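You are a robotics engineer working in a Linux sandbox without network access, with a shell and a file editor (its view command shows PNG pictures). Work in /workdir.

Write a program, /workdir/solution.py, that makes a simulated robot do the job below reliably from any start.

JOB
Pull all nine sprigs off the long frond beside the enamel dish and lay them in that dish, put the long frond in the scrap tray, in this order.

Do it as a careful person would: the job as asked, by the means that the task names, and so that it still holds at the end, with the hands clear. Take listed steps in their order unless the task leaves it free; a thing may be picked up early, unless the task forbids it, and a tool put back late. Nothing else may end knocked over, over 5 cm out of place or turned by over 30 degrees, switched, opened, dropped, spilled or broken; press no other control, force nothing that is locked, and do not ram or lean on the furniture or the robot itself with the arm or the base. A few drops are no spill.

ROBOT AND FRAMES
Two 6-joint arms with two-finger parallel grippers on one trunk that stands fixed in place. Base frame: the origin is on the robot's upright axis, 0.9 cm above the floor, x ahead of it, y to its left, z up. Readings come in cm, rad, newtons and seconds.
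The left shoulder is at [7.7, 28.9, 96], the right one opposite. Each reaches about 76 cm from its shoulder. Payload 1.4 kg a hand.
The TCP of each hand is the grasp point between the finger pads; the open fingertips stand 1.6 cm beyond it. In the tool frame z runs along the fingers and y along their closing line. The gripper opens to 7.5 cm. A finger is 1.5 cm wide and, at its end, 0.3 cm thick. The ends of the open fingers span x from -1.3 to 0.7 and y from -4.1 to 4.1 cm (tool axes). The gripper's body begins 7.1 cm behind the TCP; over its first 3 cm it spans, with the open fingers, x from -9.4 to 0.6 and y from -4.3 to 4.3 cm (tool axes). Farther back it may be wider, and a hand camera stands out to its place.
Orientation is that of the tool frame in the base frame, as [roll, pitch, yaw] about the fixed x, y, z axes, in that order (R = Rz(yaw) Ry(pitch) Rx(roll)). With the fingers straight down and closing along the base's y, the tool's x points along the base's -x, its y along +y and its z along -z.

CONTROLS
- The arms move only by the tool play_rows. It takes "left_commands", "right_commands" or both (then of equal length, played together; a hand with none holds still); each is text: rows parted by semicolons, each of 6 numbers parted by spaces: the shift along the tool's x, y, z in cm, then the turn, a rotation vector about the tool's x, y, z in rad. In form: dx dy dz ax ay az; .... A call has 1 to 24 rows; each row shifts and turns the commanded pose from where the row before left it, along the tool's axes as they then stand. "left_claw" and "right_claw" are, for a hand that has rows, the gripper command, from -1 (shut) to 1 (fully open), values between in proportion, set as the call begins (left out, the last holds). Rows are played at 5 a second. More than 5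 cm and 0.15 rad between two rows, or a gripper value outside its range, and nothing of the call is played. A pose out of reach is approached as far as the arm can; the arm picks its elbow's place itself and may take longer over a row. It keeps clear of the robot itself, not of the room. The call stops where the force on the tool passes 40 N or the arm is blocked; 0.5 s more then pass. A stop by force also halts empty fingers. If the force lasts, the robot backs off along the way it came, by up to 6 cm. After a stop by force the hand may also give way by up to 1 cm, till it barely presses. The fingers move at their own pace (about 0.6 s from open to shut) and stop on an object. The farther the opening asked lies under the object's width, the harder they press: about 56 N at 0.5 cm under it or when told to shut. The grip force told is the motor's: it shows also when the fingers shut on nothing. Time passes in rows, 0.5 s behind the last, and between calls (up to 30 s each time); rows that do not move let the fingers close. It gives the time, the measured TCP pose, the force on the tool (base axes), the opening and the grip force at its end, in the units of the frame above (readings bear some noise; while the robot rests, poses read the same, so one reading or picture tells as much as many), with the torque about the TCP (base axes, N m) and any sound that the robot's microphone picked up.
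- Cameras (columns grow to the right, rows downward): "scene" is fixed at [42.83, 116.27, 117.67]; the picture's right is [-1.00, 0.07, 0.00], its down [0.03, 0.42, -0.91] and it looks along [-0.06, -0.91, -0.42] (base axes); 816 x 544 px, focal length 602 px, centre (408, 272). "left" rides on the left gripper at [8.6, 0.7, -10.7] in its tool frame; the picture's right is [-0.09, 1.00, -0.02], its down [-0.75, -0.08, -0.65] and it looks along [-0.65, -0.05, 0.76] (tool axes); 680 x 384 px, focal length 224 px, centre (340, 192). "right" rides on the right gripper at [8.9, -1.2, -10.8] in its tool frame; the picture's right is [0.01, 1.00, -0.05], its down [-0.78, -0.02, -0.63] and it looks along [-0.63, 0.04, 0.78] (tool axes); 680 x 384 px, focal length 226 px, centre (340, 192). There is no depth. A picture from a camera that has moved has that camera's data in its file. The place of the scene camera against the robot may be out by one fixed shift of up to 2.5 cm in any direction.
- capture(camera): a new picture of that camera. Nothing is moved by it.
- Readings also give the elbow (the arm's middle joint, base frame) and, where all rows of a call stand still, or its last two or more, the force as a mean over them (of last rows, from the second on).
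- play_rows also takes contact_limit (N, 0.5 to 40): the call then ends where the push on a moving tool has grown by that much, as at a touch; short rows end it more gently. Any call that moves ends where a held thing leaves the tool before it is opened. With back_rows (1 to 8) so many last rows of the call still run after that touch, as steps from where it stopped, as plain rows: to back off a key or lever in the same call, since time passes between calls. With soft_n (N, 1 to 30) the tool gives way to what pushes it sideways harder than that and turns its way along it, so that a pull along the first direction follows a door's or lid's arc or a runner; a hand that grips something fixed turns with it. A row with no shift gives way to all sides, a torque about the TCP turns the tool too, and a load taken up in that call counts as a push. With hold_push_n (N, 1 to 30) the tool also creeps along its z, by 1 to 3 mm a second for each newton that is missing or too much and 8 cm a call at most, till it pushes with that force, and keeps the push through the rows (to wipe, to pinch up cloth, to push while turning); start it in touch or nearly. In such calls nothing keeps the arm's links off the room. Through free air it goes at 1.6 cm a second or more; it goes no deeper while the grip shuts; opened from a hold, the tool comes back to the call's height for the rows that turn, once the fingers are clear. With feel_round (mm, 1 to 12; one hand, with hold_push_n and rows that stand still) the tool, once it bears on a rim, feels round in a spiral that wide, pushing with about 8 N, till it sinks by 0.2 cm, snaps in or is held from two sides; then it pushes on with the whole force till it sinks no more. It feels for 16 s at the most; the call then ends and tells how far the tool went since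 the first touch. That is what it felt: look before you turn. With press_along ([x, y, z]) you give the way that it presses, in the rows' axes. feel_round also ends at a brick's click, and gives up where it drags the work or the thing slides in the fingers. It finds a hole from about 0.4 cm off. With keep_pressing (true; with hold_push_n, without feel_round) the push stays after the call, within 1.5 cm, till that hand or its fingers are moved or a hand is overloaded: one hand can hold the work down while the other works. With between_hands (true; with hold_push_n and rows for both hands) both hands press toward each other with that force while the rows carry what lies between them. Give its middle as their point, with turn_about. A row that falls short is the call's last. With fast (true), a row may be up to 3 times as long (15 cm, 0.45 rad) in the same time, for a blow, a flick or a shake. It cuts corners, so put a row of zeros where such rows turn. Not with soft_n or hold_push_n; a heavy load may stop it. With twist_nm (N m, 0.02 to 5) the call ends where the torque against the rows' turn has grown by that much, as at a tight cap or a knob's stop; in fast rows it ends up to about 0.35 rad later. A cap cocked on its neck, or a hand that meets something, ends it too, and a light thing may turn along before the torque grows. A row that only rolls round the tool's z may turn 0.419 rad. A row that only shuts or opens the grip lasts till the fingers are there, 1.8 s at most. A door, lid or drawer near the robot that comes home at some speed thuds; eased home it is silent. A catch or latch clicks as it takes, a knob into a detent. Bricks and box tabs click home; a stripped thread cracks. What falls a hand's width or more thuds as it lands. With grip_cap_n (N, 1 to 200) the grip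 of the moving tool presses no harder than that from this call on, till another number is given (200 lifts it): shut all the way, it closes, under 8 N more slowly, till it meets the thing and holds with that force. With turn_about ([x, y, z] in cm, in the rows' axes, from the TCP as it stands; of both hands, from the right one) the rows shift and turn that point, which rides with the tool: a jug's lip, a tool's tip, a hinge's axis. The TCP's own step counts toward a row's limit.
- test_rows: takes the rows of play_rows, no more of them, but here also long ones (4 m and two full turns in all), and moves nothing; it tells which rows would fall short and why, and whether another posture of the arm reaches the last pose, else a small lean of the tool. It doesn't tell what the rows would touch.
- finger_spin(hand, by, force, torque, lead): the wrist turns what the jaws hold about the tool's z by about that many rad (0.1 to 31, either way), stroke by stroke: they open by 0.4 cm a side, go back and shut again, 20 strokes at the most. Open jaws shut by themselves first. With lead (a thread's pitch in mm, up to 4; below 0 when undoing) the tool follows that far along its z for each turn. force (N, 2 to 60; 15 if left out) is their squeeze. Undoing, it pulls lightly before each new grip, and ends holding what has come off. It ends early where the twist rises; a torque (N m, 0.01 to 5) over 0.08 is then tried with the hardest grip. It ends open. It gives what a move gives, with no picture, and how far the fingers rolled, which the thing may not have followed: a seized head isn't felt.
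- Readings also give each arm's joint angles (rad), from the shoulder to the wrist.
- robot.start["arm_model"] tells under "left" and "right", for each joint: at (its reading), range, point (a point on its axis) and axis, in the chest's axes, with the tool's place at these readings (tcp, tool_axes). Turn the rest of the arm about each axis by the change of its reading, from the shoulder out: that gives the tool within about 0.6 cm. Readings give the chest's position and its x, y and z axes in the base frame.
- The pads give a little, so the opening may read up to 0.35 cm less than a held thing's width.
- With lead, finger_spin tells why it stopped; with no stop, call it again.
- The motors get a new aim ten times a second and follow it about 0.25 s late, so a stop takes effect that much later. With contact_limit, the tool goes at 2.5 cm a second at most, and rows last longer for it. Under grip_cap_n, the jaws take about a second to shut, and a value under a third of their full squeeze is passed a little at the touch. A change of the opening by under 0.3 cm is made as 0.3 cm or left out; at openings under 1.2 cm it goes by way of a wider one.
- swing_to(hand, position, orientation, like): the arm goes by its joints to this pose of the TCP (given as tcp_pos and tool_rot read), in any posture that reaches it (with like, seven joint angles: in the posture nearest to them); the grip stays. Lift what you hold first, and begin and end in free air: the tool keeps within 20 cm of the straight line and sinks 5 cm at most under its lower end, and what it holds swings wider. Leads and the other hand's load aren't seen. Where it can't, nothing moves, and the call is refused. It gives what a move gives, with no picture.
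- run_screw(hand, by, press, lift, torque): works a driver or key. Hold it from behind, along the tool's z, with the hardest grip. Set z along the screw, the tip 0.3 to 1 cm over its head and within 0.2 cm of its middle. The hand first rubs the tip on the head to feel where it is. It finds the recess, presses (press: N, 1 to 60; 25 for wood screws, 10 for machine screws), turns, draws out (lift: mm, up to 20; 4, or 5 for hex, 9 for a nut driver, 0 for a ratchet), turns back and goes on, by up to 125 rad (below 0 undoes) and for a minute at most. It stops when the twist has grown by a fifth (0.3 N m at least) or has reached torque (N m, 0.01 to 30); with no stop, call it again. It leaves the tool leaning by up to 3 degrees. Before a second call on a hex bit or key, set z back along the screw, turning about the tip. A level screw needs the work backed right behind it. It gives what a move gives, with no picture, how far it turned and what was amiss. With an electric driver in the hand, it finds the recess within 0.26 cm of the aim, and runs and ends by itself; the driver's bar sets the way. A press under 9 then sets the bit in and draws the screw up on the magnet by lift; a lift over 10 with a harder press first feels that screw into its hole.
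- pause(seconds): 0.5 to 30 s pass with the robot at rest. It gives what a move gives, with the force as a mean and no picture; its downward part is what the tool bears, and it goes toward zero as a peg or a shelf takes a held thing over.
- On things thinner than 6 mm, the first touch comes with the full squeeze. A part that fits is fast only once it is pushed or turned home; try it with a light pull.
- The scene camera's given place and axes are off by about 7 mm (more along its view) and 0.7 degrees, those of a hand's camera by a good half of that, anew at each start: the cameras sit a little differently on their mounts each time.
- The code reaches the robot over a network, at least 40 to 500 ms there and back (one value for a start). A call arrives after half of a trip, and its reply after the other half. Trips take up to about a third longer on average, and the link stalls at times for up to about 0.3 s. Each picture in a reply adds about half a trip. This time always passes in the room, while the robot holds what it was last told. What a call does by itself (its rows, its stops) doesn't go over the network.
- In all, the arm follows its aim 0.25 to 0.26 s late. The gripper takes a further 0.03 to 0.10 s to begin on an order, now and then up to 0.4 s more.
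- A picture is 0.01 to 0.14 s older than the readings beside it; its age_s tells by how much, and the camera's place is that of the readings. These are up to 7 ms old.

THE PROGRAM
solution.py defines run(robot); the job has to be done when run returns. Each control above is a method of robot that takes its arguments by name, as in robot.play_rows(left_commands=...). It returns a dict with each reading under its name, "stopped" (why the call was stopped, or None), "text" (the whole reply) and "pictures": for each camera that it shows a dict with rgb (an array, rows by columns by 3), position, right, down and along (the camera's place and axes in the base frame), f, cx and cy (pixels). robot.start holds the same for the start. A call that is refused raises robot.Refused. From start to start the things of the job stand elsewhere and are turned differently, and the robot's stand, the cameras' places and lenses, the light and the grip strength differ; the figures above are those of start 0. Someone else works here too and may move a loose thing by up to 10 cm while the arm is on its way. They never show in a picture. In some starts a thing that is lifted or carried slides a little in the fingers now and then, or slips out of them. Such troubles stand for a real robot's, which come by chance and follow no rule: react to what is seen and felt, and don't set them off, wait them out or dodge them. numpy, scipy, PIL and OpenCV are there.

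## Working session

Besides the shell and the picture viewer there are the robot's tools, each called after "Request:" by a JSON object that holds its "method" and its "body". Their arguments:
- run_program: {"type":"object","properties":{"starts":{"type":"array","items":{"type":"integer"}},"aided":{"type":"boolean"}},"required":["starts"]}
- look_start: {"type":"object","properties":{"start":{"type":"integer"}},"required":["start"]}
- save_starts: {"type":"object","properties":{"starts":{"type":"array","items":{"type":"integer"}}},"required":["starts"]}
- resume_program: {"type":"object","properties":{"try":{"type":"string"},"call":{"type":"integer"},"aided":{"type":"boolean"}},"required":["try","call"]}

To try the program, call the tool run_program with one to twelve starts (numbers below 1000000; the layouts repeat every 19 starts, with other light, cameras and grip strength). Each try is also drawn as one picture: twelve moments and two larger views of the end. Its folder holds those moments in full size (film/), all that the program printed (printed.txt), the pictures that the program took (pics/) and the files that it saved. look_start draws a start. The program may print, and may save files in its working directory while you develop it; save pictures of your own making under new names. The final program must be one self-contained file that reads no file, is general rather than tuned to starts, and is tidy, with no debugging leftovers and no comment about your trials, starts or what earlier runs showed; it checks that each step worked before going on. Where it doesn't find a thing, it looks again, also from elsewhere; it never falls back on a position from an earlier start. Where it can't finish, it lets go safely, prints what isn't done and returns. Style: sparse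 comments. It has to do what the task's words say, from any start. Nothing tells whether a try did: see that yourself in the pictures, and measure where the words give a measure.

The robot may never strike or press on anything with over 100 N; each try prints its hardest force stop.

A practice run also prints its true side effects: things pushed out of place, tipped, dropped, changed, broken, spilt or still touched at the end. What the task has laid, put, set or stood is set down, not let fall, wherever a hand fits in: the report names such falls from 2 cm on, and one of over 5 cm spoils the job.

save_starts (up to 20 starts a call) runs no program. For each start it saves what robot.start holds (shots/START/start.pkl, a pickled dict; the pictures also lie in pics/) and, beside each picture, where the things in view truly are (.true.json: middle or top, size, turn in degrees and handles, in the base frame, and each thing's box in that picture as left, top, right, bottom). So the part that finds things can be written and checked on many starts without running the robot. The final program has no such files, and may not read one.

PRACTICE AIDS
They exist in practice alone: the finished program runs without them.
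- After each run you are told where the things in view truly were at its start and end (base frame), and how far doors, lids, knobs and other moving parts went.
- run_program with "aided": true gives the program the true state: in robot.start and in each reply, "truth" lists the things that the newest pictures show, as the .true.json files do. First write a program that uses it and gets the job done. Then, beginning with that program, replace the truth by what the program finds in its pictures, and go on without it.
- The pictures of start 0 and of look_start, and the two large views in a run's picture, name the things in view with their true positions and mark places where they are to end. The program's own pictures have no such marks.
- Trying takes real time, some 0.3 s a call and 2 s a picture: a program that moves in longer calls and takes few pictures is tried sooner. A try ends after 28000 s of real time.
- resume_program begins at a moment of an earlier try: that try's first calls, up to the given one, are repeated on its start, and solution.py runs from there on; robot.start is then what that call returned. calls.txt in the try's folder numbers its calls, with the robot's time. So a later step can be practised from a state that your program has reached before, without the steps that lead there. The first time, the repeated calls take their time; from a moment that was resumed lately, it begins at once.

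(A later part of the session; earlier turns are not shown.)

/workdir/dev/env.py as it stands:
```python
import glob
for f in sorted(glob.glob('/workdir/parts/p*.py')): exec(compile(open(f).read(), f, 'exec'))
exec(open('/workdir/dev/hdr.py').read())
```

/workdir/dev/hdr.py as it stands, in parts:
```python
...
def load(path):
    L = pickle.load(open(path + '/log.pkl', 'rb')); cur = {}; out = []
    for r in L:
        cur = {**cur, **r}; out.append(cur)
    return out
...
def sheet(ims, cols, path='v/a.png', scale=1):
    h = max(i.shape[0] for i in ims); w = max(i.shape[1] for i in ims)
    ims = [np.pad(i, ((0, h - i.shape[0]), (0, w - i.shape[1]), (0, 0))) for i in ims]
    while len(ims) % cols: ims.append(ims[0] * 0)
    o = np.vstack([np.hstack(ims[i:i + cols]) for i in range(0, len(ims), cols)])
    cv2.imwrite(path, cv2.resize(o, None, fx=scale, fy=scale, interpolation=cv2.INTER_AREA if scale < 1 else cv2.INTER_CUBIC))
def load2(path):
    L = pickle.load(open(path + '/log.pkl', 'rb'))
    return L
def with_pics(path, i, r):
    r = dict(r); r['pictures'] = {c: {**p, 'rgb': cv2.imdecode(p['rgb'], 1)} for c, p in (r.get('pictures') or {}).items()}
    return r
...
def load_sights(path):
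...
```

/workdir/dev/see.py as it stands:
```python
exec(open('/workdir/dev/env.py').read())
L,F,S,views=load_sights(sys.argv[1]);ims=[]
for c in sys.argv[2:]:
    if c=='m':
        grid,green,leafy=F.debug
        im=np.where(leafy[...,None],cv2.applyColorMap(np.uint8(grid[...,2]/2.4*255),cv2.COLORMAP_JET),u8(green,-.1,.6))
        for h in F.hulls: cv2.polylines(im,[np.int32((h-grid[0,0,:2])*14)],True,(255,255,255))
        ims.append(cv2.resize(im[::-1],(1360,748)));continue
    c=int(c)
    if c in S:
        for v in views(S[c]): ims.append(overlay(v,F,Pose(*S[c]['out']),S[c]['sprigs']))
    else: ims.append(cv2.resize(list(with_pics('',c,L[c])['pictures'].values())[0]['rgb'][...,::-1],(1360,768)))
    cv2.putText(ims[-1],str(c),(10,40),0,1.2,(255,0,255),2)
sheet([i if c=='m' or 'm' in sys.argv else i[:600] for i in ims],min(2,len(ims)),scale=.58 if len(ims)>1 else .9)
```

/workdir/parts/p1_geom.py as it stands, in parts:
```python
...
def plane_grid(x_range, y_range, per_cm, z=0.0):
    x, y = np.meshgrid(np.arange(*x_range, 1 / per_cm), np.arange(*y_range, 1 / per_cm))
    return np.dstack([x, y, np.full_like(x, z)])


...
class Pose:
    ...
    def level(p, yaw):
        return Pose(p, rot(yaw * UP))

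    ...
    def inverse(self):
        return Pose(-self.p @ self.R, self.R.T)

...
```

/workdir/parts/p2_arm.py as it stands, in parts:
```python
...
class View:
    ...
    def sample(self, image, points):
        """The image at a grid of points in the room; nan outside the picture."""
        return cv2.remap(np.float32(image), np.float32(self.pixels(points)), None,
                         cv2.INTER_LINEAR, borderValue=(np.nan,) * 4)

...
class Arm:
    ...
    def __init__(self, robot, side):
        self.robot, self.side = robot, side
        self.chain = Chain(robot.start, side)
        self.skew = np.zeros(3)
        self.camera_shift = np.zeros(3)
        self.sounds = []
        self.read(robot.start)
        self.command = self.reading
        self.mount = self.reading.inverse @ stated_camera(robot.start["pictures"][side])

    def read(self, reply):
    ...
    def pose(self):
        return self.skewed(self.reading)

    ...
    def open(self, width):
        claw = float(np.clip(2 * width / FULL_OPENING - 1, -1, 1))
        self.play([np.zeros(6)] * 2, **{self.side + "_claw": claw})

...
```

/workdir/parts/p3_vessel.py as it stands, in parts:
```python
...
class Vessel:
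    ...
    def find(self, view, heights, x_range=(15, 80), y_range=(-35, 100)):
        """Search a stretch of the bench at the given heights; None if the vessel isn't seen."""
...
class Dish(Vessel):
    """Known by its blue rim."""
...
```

View /workdir/start0/pics/000_scene.png

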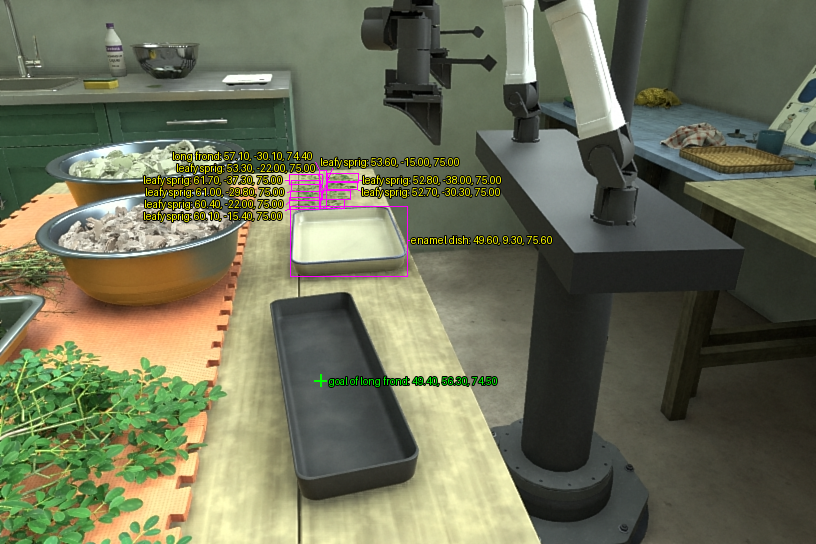

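```bash
cd /workdir && ls runs/011_start7 runs/011_start7/film && cat runs/011_start7/printed.txt | tail -5; python3 dev/see.py runs/011_start7 m 288 270 57 && echo ok
```

```text
runs/011_start7:
calls.txt
film
film.png
log.pkl
notes.txt
pics
printed.txt
sights.pkl
solution.py

runs/011_start7/film:
00_0s.png
01_21s.png
02_46s.png
03_78s.png
04_104s.png
05_125s.png
06_157s.png
07_183s.png
08_227s.png
09_268s.png
10_332s.png
11_386s.png
Not done: the hands can't meet at the next sprig
ok
```

View /workdir/v/a.png

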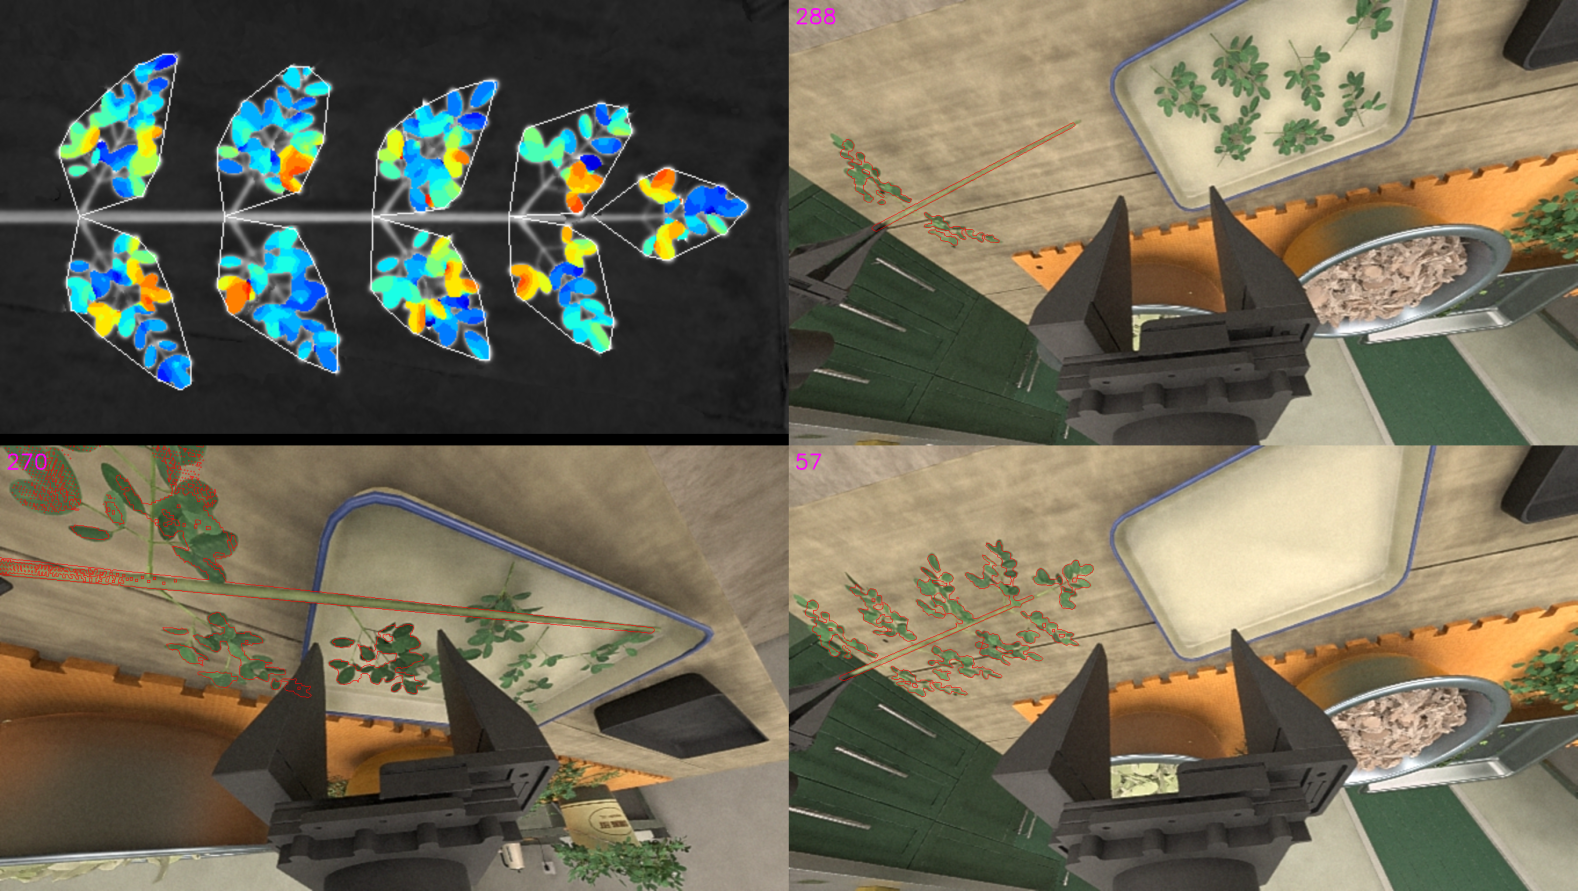

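View /workdir/runs/011_start7/film.png

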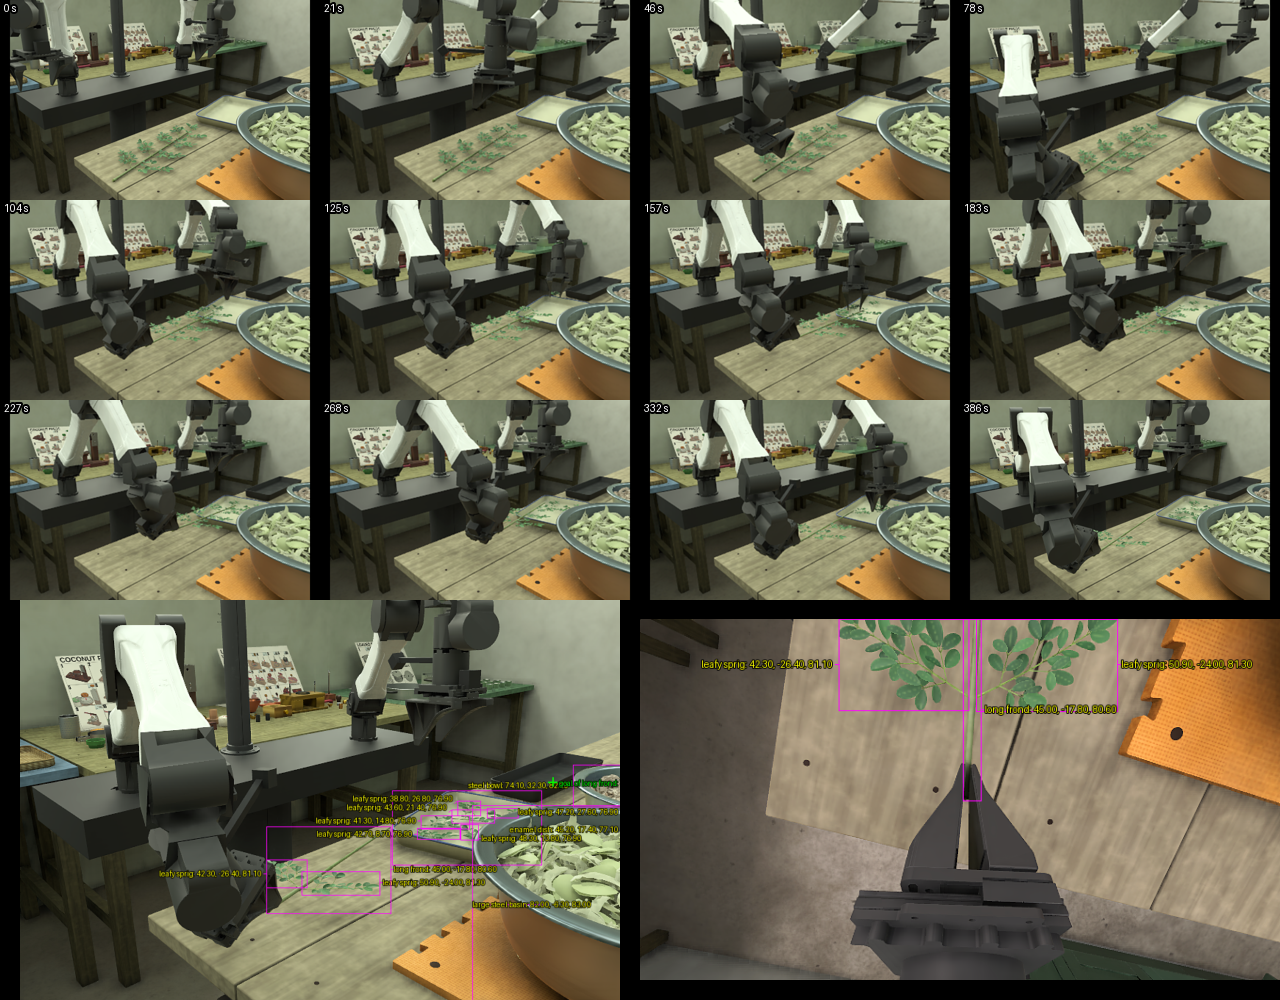

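```bash
cd /workdir && cat > dev/t8.py <<'E'
exec(open('/workdir/dev/env.py').read())
L=load2(sys.argv[1])
for c in map(int,sys.argv[2:]):
    print()
    p0=None
    for i in range(c-4,c+2):
        r=L[i]
        if 'left_tcp_pos' not in r: continue
        if p0 is None: p0=np.array(r['left_tcp_pos']);q0=np.array(r['right_tcp_pos'])
        rows=np.array([x.split() for x in r['call'][1].get('left_commands','0 0 0 0 0 0').split(';')],float)
        R=Rotation.from_euler('xyz',r['left_tool_rot']).as_matrix()
        print(i,round(r['t'],1),'cmd',R@rows.sum(0)[:3],'L',r['left_tcp_pos']-p0,np.array(r['left_contact_force']),'R',r['right_tcp_pos']-q0,np.array(r['right_contact_force']),r['left_gripper_width'],r['left_gripper_force'],[l for l in r['text'].splitlines() if l.startswith('heard')])
E
python3 dev/t8.py runs/011_start7 77 109 145 180 243; grep sight runs/011_start7/notes.txt | sed -e 's/.*ERR/ERR/' | awk 'NR%5==0'
```

```text
74 115.6 cmd [0. 0. 0.] L [0. 0. 0.] [ 2.6 -0.3  0.3] R [0. 0. 0.] [ 0.5 -0.8 -0.3] 3.76 9.4 []
75 116.6 cmd [0. 0. 0.] L [ 0.01  0.04 -0.04] [ 0.6  0.8 -0.2] R [0. 0. 0.] [ 0.6 -0.3 -0.6] 3.66 4.8 []
76 118.3 cmd [-0.11  2.99 -0.22] L [-0.16  1.19  0.02] [-0.7 -3.4  0.5] R [-0.02  0.45  0.01] [ 0.4  1.3 -0.4] 3.66 4.5 []
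77 119.5 cmd [0.04 0.04 3.  ] L [-0.53  2.52  2.26] [ 0.2  0.  -0.1] R [0.   0.58 0.18] [ 1.  -0.4 -0.6] 3.66 4.9 ['heard: pop']
78 120.8 cmd [0. 0. 0.] L [-0.52  2.53  2.23] [-0.3  0.6 -0.2] R [ 0.    0.14 -0.03] [ 0.1 -0.4 -0.6] 3.66 4.7 []

106 154.3 cmd [0. 0. 0.] L [0. 0. 0.] [ 1.4 -1.6 -0.1] R [0. 0. 0.] [-0.9  0.2  0.3] 4.28 4.7 []
107 155.9 cmd [0. 0. 0.] L [-0.08 -0.13 -0.07] [-1.4 -0.3  0. ] R [-0.01  0.02 -0.02] [-0.5  0.8 -0.1] 3.84 5.8 []
108 156.9 cmd [0. 0. 0.] L [-0.08 -0.13 -0.07] [-0.8  0.6 -0.1] R [-0.01  0.01 -0.02] [-1.1  0.1 -0.2] 3.84 6.6 []
109 158.6 cmd [-1.21  2.74 -0.02] L [-1.34  2.5  -0.36] [ 0.3 -1.7 -0.4] R [0.04 0.12 0.06] [ 0.7  0.1 -0.8] 3.84 6.2 ['heard: pop']
110 159.9 cmd [ 0.01 -0.02  3.  ] L [-1.53  2.66  2.54] [ 1.  -0.4  0.9] R [0.03 0.12 0.05] [ 0.6  0.  -1.5] 3.84 6.4 []

142 198.7 cmd [0. 0. 0.] L [0. 0. 0.] [-1.8  0.3 -0.9] R [0. 0. 0.] [0.5 0.2 0. ] 2.92 17.6 []
143 200.3 cmd [0. 0. 0.] L [ 0.05  0.07 -0.02] [ 0.8 -0.1  0.2] R [ 0.    0.   -0.01] [ 0.9 -1.  -0.5] 2.76 7.1 []
144 201.3 cmd [0. 0. 0.] L [ 0.05  0.07 -0.02] [0.5 0.3 1.1] R [ 0.    0.   -0.01] [0.1 0.2 0. ] 2.76 7.3 []
145 203.0 cmd [ 1.18  2.76 -0.08] L [ 0.9   2.51 -0.23] [ 0.5  0.2 -0.1] R [ 0.02  0.09 -0.02] [ 0.1  0.  -0.1] 2.76 6.1 ['heard: pop']
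146 204.2 cmd [0.03 0.05 3.  ] L [1.03 2.61 2.54] [-0.4  0.8 -0.1] R [ 0.02  0.09 -0.02] [ 0.  -0.4  0.2] 2.76 6.3 []

176 236.8 cmd [ 0.    0.1  -0.35] L [0. 0. 0.] [ 0.9 -0.8  0.5] R [0. 0. 0.] [ 0.8  0.  -1.2] 6.96 0.0 []
178 240.6 cmd [0. 0. 0.] L [-0.06  0.06 -0.19] [-0.2 -1.  -0.7] R [0. 0. 0.] [ 0.7  1.4 -0.3] 3.96 4.0 []
179 241.7 cmd [0. 0. 0.] L [-0.06  0.06 -0.2 ] [ 0.4 -0.4  0.3] R [0. 0. 0.] [1.1 1.4 0.6] 3.96 4.4 []
180 243.3 cmd [-1.24  2.73 -0.09] L [-0.81  2.08 -0.43] [0.8 0.7 0.3] R [-0.14  0.37  0.06] [0.7 0.6 0. ] 3.96 3.3 ['heard: pop']
181 244.6 cmd [0.03 0.03 3.  ] L [-1.53  2.56  2.36] [ 0.6 -0.5  0.1] R [-0.14  0.37  0.06] [-0.3  0.1 -0.7] 3.96 3.4 []

239 318.7 cmd [0. 0. 0.] L [0. 0. 0.] [ 0.7 -0.5 -0.6] R [0. 0. 0.] [ 1.2  0.  -0.8] 4.12 3.8 []
240 320.9 cmd [0. 0. 0.] L [ 0.05  0.14 -0.04] [-1.4  0.   0.2] R [0.   0.01 0.  ] [ 0.   1.4 -0.7] 3.22 3.8 []
241 322.0 cmd [0. 0. 0.] L [ 0.05  0.12 -0.02] [0.8 0.5 0.2] R [0.   0.01 0.  ] [ 0.  -0.7 -0.4] 3.3 7.0 []
242 323.6 cmd [-1.49  2.6  -0.18] L [-0.66  1.09  0.31] [ 2.  -4.5 -1.1] R [-0.36  0.66  0.16] [0.1 3.6 0. ] 3.32 7.2 []
243 324.9 cmd [0.01 0.05 3.  ] L [-1.56  2.42  2.67] [-1.   1.1 -0.8] R [-0.47  0.48  0.21] [ 0.1 -0.6 -0.2] 3.3 6.8 ['heard: pop']
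244 328.0 cmd [0. 0. 0.] L [-1.56  2.43  2.67] [-1.6 -0.1  0.8] R [  0.59 -16.66  -0.22] [-0.7  0.3 -0.1] 3.3 7.2 []
ERR [-0.39 -1.7   0.05] yaw -0.6 truetilt 1 tilt [-1.  -0.2]
ERR [-0.44 -1.73  0.14] yaw -1.9 truetilt 0 tilt [-0.3  0. ]
ERR [-0.37 -0.94  0.06] yaw -1.8 truetilt 0 tilt [-0. -0.]
ERR [-0.2  -0.83 -0.03] yaw -1.3 truetilt 1 tilt [-0.5 -0.6]
ERR [-0.32 -1.55 -0.04] yaw -1.5 truetilt 1 tilt [0.1 0.1]
```

```bash
cd /workdir && cat > dev/t9.py <<'E'
exec(open('/workdir/dev/env.py').read())
L,F,S,views=load_sights(sys.argv[1])
caps=[i for i,r in enumerate(L) if r.get('call',('',))[0]=='capture' and i not in S and i>60]
print(caps)
ims=[]
for c in caps:
    im=list(with_pics('',c,L[c])['pictures'].values())[0]['rgb'][...,::-1]
    ims.append(cv2.resize(im[60:300,180:500],None,fx=1.25,fy=1.25))
v=views(S[288])[0]
D=Dish();D.pose=D.find(v,[75.6]);g=plane_grid((-16,16),(-12,12),12.5,1.2)
ims.append(np.uint8(np.nan_to_num(v.sample(v.rgb[...,::-1],D.pose(g))))[::-1].copy())
sheet(ims,4)
for t in L[288]['truth']: print(t['name'],t.get('centre'),t.get('size'),t.get('yaw'),t.get('tilt'))
E
python3 dev/t9.py runs/011_start7
```

```text
[82, 115, 153, 188, 215, 248, 280]
enamel dish [45.2, 17.4, 77.1] [29.0, 20.0, 3.0] 102.0 0
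leafy sprig [50.9, -24.0, 81.3] [6.1, 8.1, 1.8] 103.0 1
leafy sprig [42.3, -26.4, 81.1] [5.5, 8.4, 1.8] 103.0 1
leafy sprig [42.7, 8.7, 76.9] [5.6, 7.2, 1.8] 97.0 0
leafy sprig [48.3, 13.8, 76.9] [5.1, 8.1, 1.8] 84.0 0
leafy sprig [41.3, 14.8, 76.9] [5.4, 6.6, 1.8] 91.0 0
leafy sprig [50.2, 21.7, 76.9] [5.7, 6.4, 1.8] 24.0 0
leafy sprig [43.6, 21.4, 76.9] [4.4, 6.5, 1.8] 82.0 0
leafy sprig [47.2, 27.6, 76.9] [5.6, 5.4, 1.8] 163.0 0
leafy sprig [38.8, 26.8, 76.9] [6.6, 4.5, 1.8] 143.0 0
long frond [45.0, -17.8, 80.6] [33.0, 0.6, 0.6] 103.0 1
scrap tray None [36.6, 10.6] 90.0 None
large steel basin [82.0, -6.3, 83.0] [38.8, 38.2, 12.8] 145.0 0
steel bowl [74.1, 32.3, 82.2] [31.6, 31.1, 11.1] 117.0 0
```

View /workdir/v/a.png

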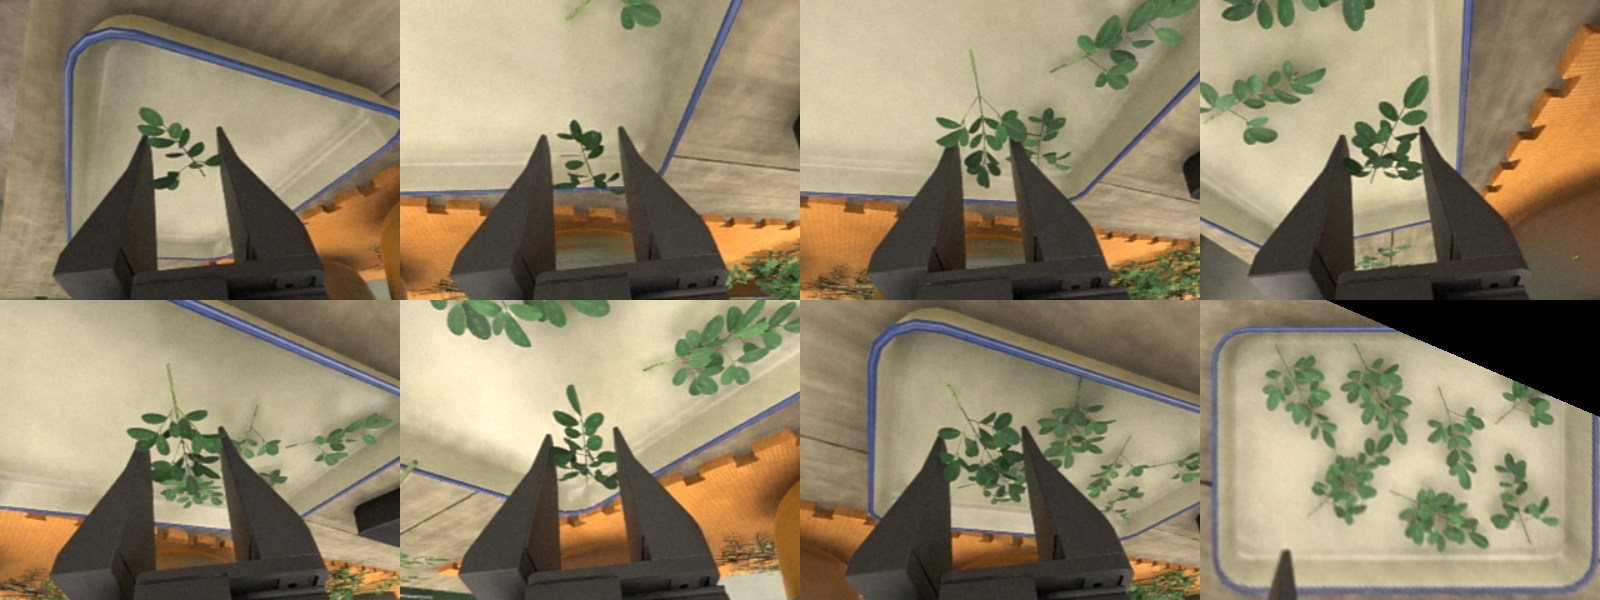

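```bash
cd /workdir && ls shots | tr '\n' ' '; ls shots/0/pics; cat > dev/t10.py <<'E'
exec(open('/workdir/dev/env.py').read())
for s in range(19):
    T={}
    for f in glob.glob(f'shots/{s}/pics/*.true.json'):
        j=json.load(open(f))
        for t in (j if isinstance(j,list) else j.get('things',j)):
            T[(t['name'],tuple(t.get('size',[])))]=t
    g=lambda n:[t for t in T.values() if t['name']==n]
    c=lambda t:np.array(t.get('centre') or t.get('top') or t.get('middle'))
    d=c(g('enamel dish')[0]);f=c(g('long frond')[0]);tr=c(g('scrap tray')[0])
    lane=Pose.level(d,np.arctan2(*(tr-f)[1::-1]))
    o=[f"{s} lane {np.degrees(lane.yaw):.0f} dishyaw {g('enamel dish')[0]['yaw']} trayyaw {g('scrap tray')[0]['yaw']} f {lane.inverse(f)[:2].round()} t {lane.inverse(tr)[:2].round()} {tr[:2].round()}"]
    for t in T.values():
        if t['name'] not in('enamel dish','long frond','scrap tray','leafy sprig'):
            p=lane.inverse(c(t))
            if abs(p[1])-max(t['size'][:2])/2<22: o.append(f"{t['name'][-5:]} x{p[0]:.0f} edge {abs(p[1])-max(t['size'][:2])/2:.0f}")
    print(*o,sep=' | ')
E
python3 dev/t10.py
```

```text
0 1 10 11 12 13 14 15 16 17 18 19 2 20 21 22 23 24 25 26 27 28 29 3 30 31 32 33 34 35 36 37 38 4 5 6 7 8 9 000_left.json
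000_left.png
000_left.true.json
000_right.json
000_right.png
000_right.true.json
000_scene.json
000_scene.png
000_scene.true.json
0 lane 95 dishyaw 96.0 trayyaw 103.0 f [-40.  -4.] t [47. -4.] [49. 56.]
1 lane 93 dishyaw 92.0 trayyaw 86.0 f [-39.   2.] t [39.  2.] [36. 45.]
2 lane 94 dishyaw 91.0 trayyaw 102.0 f [-44.  -3.] t [39. -3.] [39. 52.]
3 lane 94 dishyaw 102.0 trayyaw 81.0 f [-40.   3.] t [39.  3.] [38. 50.] |  bowl x12 edge 11
4 lane 91 dishyaw 82.0 trayyaw 92.0 f [-41.  -3.] t [39. -3.] [56. 42.]
5 lane 87 dishyaw 101.0 trayyaw 87.0 f [-43.   0.] t [43.  0.] [51. 59.]
6 lane 97 dishyaw 100.0 trayyaw 112.0 f [-42.  -5.] t [38. -5.] [35. 57.] |  bowl x8 edge 16
7 lane 93 dishyaw 102.0 trayyaw 90.0 f [-41.   2.] t [43.  2.] [41. 60.]
8 lane 97 dishyaw 96.0 trayyaw 81.0 f [-43.  -1.] t [37. -1.] [42. 58.]
9 lane 94 dishyaw 85.0 trayyaw 108.0 f [-40.  -3.] t [36. -3.] [42. 53.]
10 lane 92 dishyaw 95.0 trayyaw 95.0 f [-40.   4.] t [36.  4.] [36. 49.]
11 lane 91 dishyaw 93.0 trayyaw 92.0 f [-43.  -3.] t [36. -3.] [53. 66.]
12 lane 89 dishyaw 90.0 trayyaw 98.0 f [-40.  -4.] t [36. -4.] [54. 44.]
13 lane 92 dishyaw 98.0 trayyaw 82.0 f [-39.   0.] t [43.  0.] [40. 57.] |  bowl x13 edge 13
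14 lane 91 dishyaw 100.0 trayyaw 81.0 f [-38.  -1.] t [42. -1.] [46. 57.]
15 lane 100 dishyaw 100.0 trayyaw 94.0 f [-42.   2.] t [37.  2.] [31. 50.]
16 lane 96 dishyaw 84.0 trayyaw 109.0 f [-42.   2.] t [38.  2.] [36. 60.] |  bowl x8 edge 14
17 lane 92 dishyaw 93.0 trayyaw 101.0 f [-45.  -2.] t [36. -2.] [40. 48.]
18 lane 90 dishyaw 87.0 trayyaw 88.0 f [-42.   2.] t [36.  2.] [50. 46.]
```

```bash
cd /workdir && cat > dev/t11.py <<'E'
exec(open('/workdir/dev/env.py').read())
ims=[]
for s in range(19):
    im=cv2.imread(f'shots/{s}/pics/000_scene.png')[110:530,130:610].copy();cv2.putText(im,str(s),(10,40),0,1.2,(255,0,255),2);ims.append(im)
sheet(ims,5,scale=.66)
E
python3 dev/t11.py && echo ok
```

```text
ok
```

View /workdir/v/a.png

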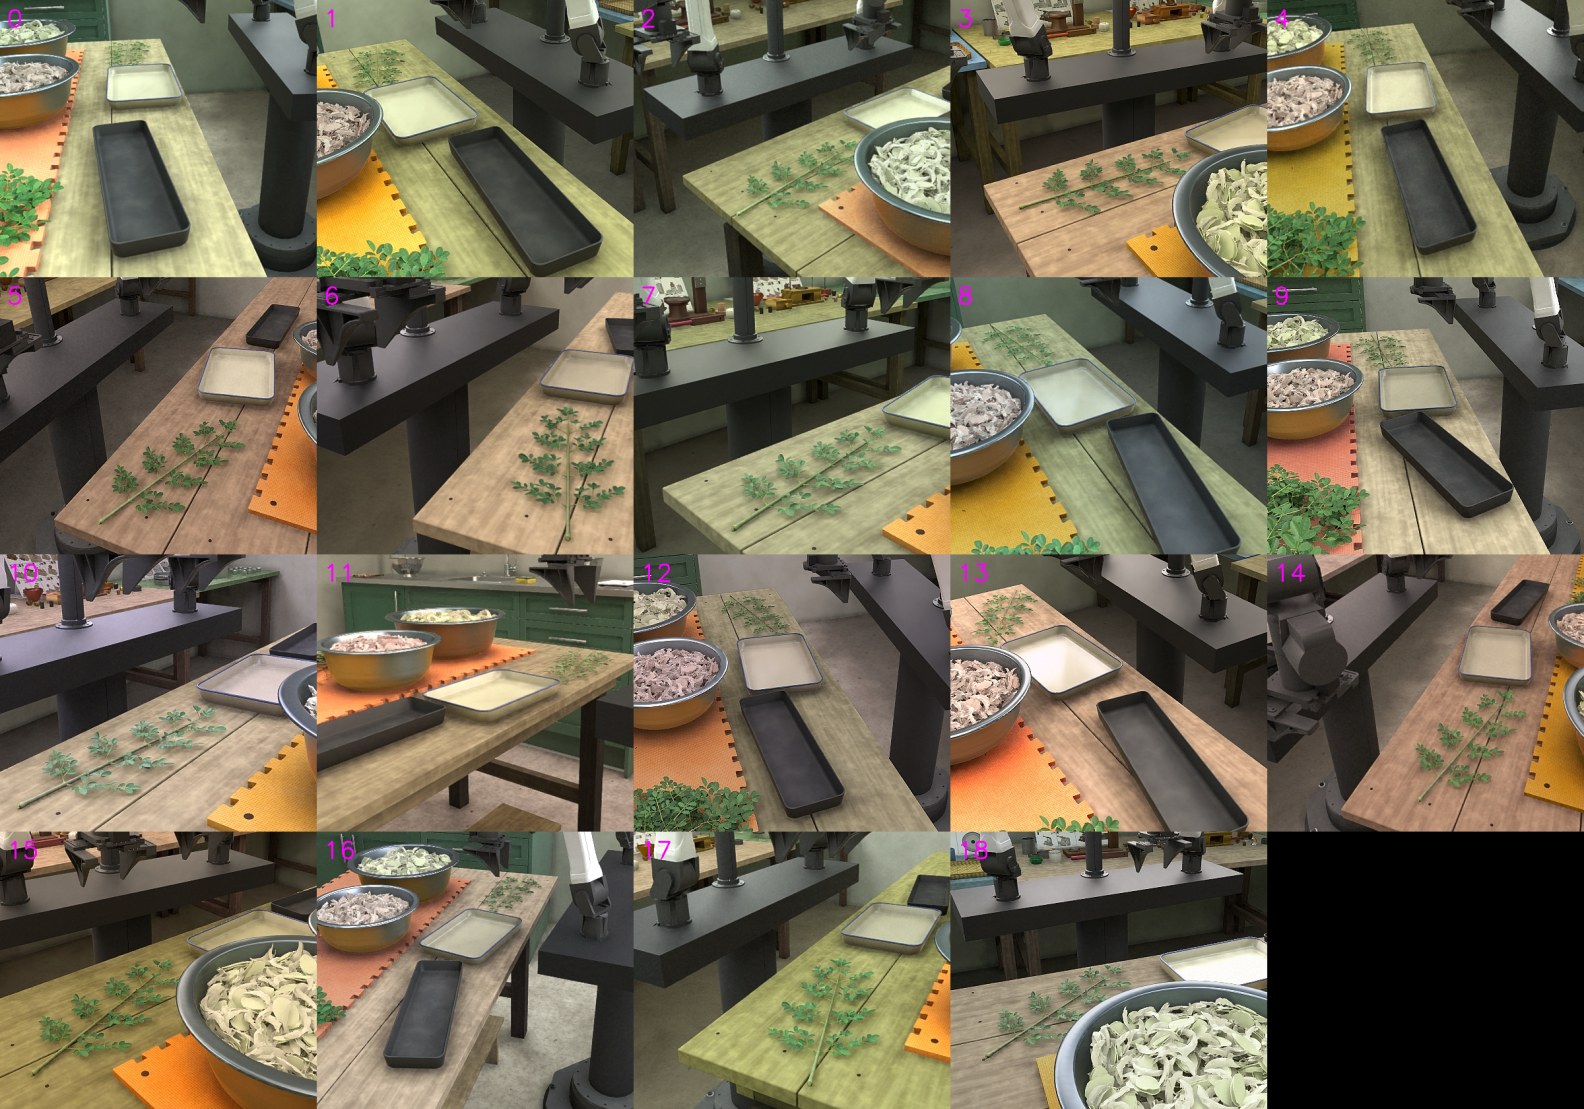

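```bash
cd /workdir && grep -e line_up runs/011_start7/notes.txt | awk '{$1=$1};1'; sed -n 36,58p runs/011_start7/calls.txt | cut -c1-150
```

```text
[40 70s] line_up 3.0 [ 0.15 0.11 -0.02] [-0.6 -0.3 -0.4]
[43 73s] line_up 0.4 [0.14 0.04 0.01] [-0.3 -0.3 -0.1]
[66 106s] line_up 3.0 [ 0.58 -0.28 -0.25] [ 0.2 0.3 -0.4]
[70 109s] line_up 3.0 [0.19 0.14 0.06] [-0.1 0.2 -0.3]
[73 112s] line_up 0.0 [ 0.04 0.01 -0.04] [-0.5 0.2 -0.1]
[99 146s] line_up 3.0 [ 0.72 -0.05 0.13] [-0.4 -0.2 -0.7]
[102 148s] line_up 3.0 [0.06 0.2 0.04] [-0.6 -0.1 -0.4]
[105 151s] line_up 0.0 [ 0.14 0.1 -0.09] [-0.4 0.3 -0.2]
[134 187s] line_up 3.0 [ 0.43 -0.48 0.12] [1. 0.4 0.1]
[138 191s] line_up 3.0 [-0.06 0.01 0.03] [-0.1 0.5 -0.2]
[141 194s] line_up 0.0 [-0.05 0.11 -0.05] [ 0.6 0.1 -0.4]
[174 234s] line_up 3.0 [0.46 0.11 0.17] [ 0.5 -0.6 -0. ]
[177 237s] line_up 0.0 [-0.08 -0.08 0.02] [ 0.6 -0.4 0.2]
[203 273s] line_up 3.0 [ 0.34 -0.13 -0.08] [ 0.2 0.7 -0.4]
[206 276s] line_up 0.0 [0.12 0.01 0.12] [0.6 0.4 0.1]
[235 312s] line_up 3.0 [ 0.53 -0.06 -0.17] [ 0.5 -0.2 0. ]
[238 315s] line_up 0.0 [-0.03 -0.03 0.06] [ 0.5 -0.1 0.5]
[267 354s] line_up 3.0 [ 0.28 -0.17 -0.11] [ 0.1 -0.4 -0.5]
[270 358s] line_up 0.0 [ 0.17 0.01 -0.09] [-0.2 -0.1 -0. ]
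36 66.7 s play_rows
37 68.2 s play_rows
38 69.2 s play_rows
39 70.1 s play_rows
40 70.2 s capture
41 72.3 s play_rows
42 73.2 s play_rows
43 73.3 s capture
44 75.0 s play_rows
45 75.9 s play_rows
46 76.7 s play_rows
47 77.6 s play_rows
48 80.3 s play_rows
49 81.4 s play_rows
50 82.6 s play_rows
51 83.7 s play_rows
52 85.1 s play_rows
53 86.1 s play_rows
54 86.3 s capture
55 88.4 s play_rows
56 92.9 s play_rows
57 93.0 s capture
58 95.3 s play_rows
```

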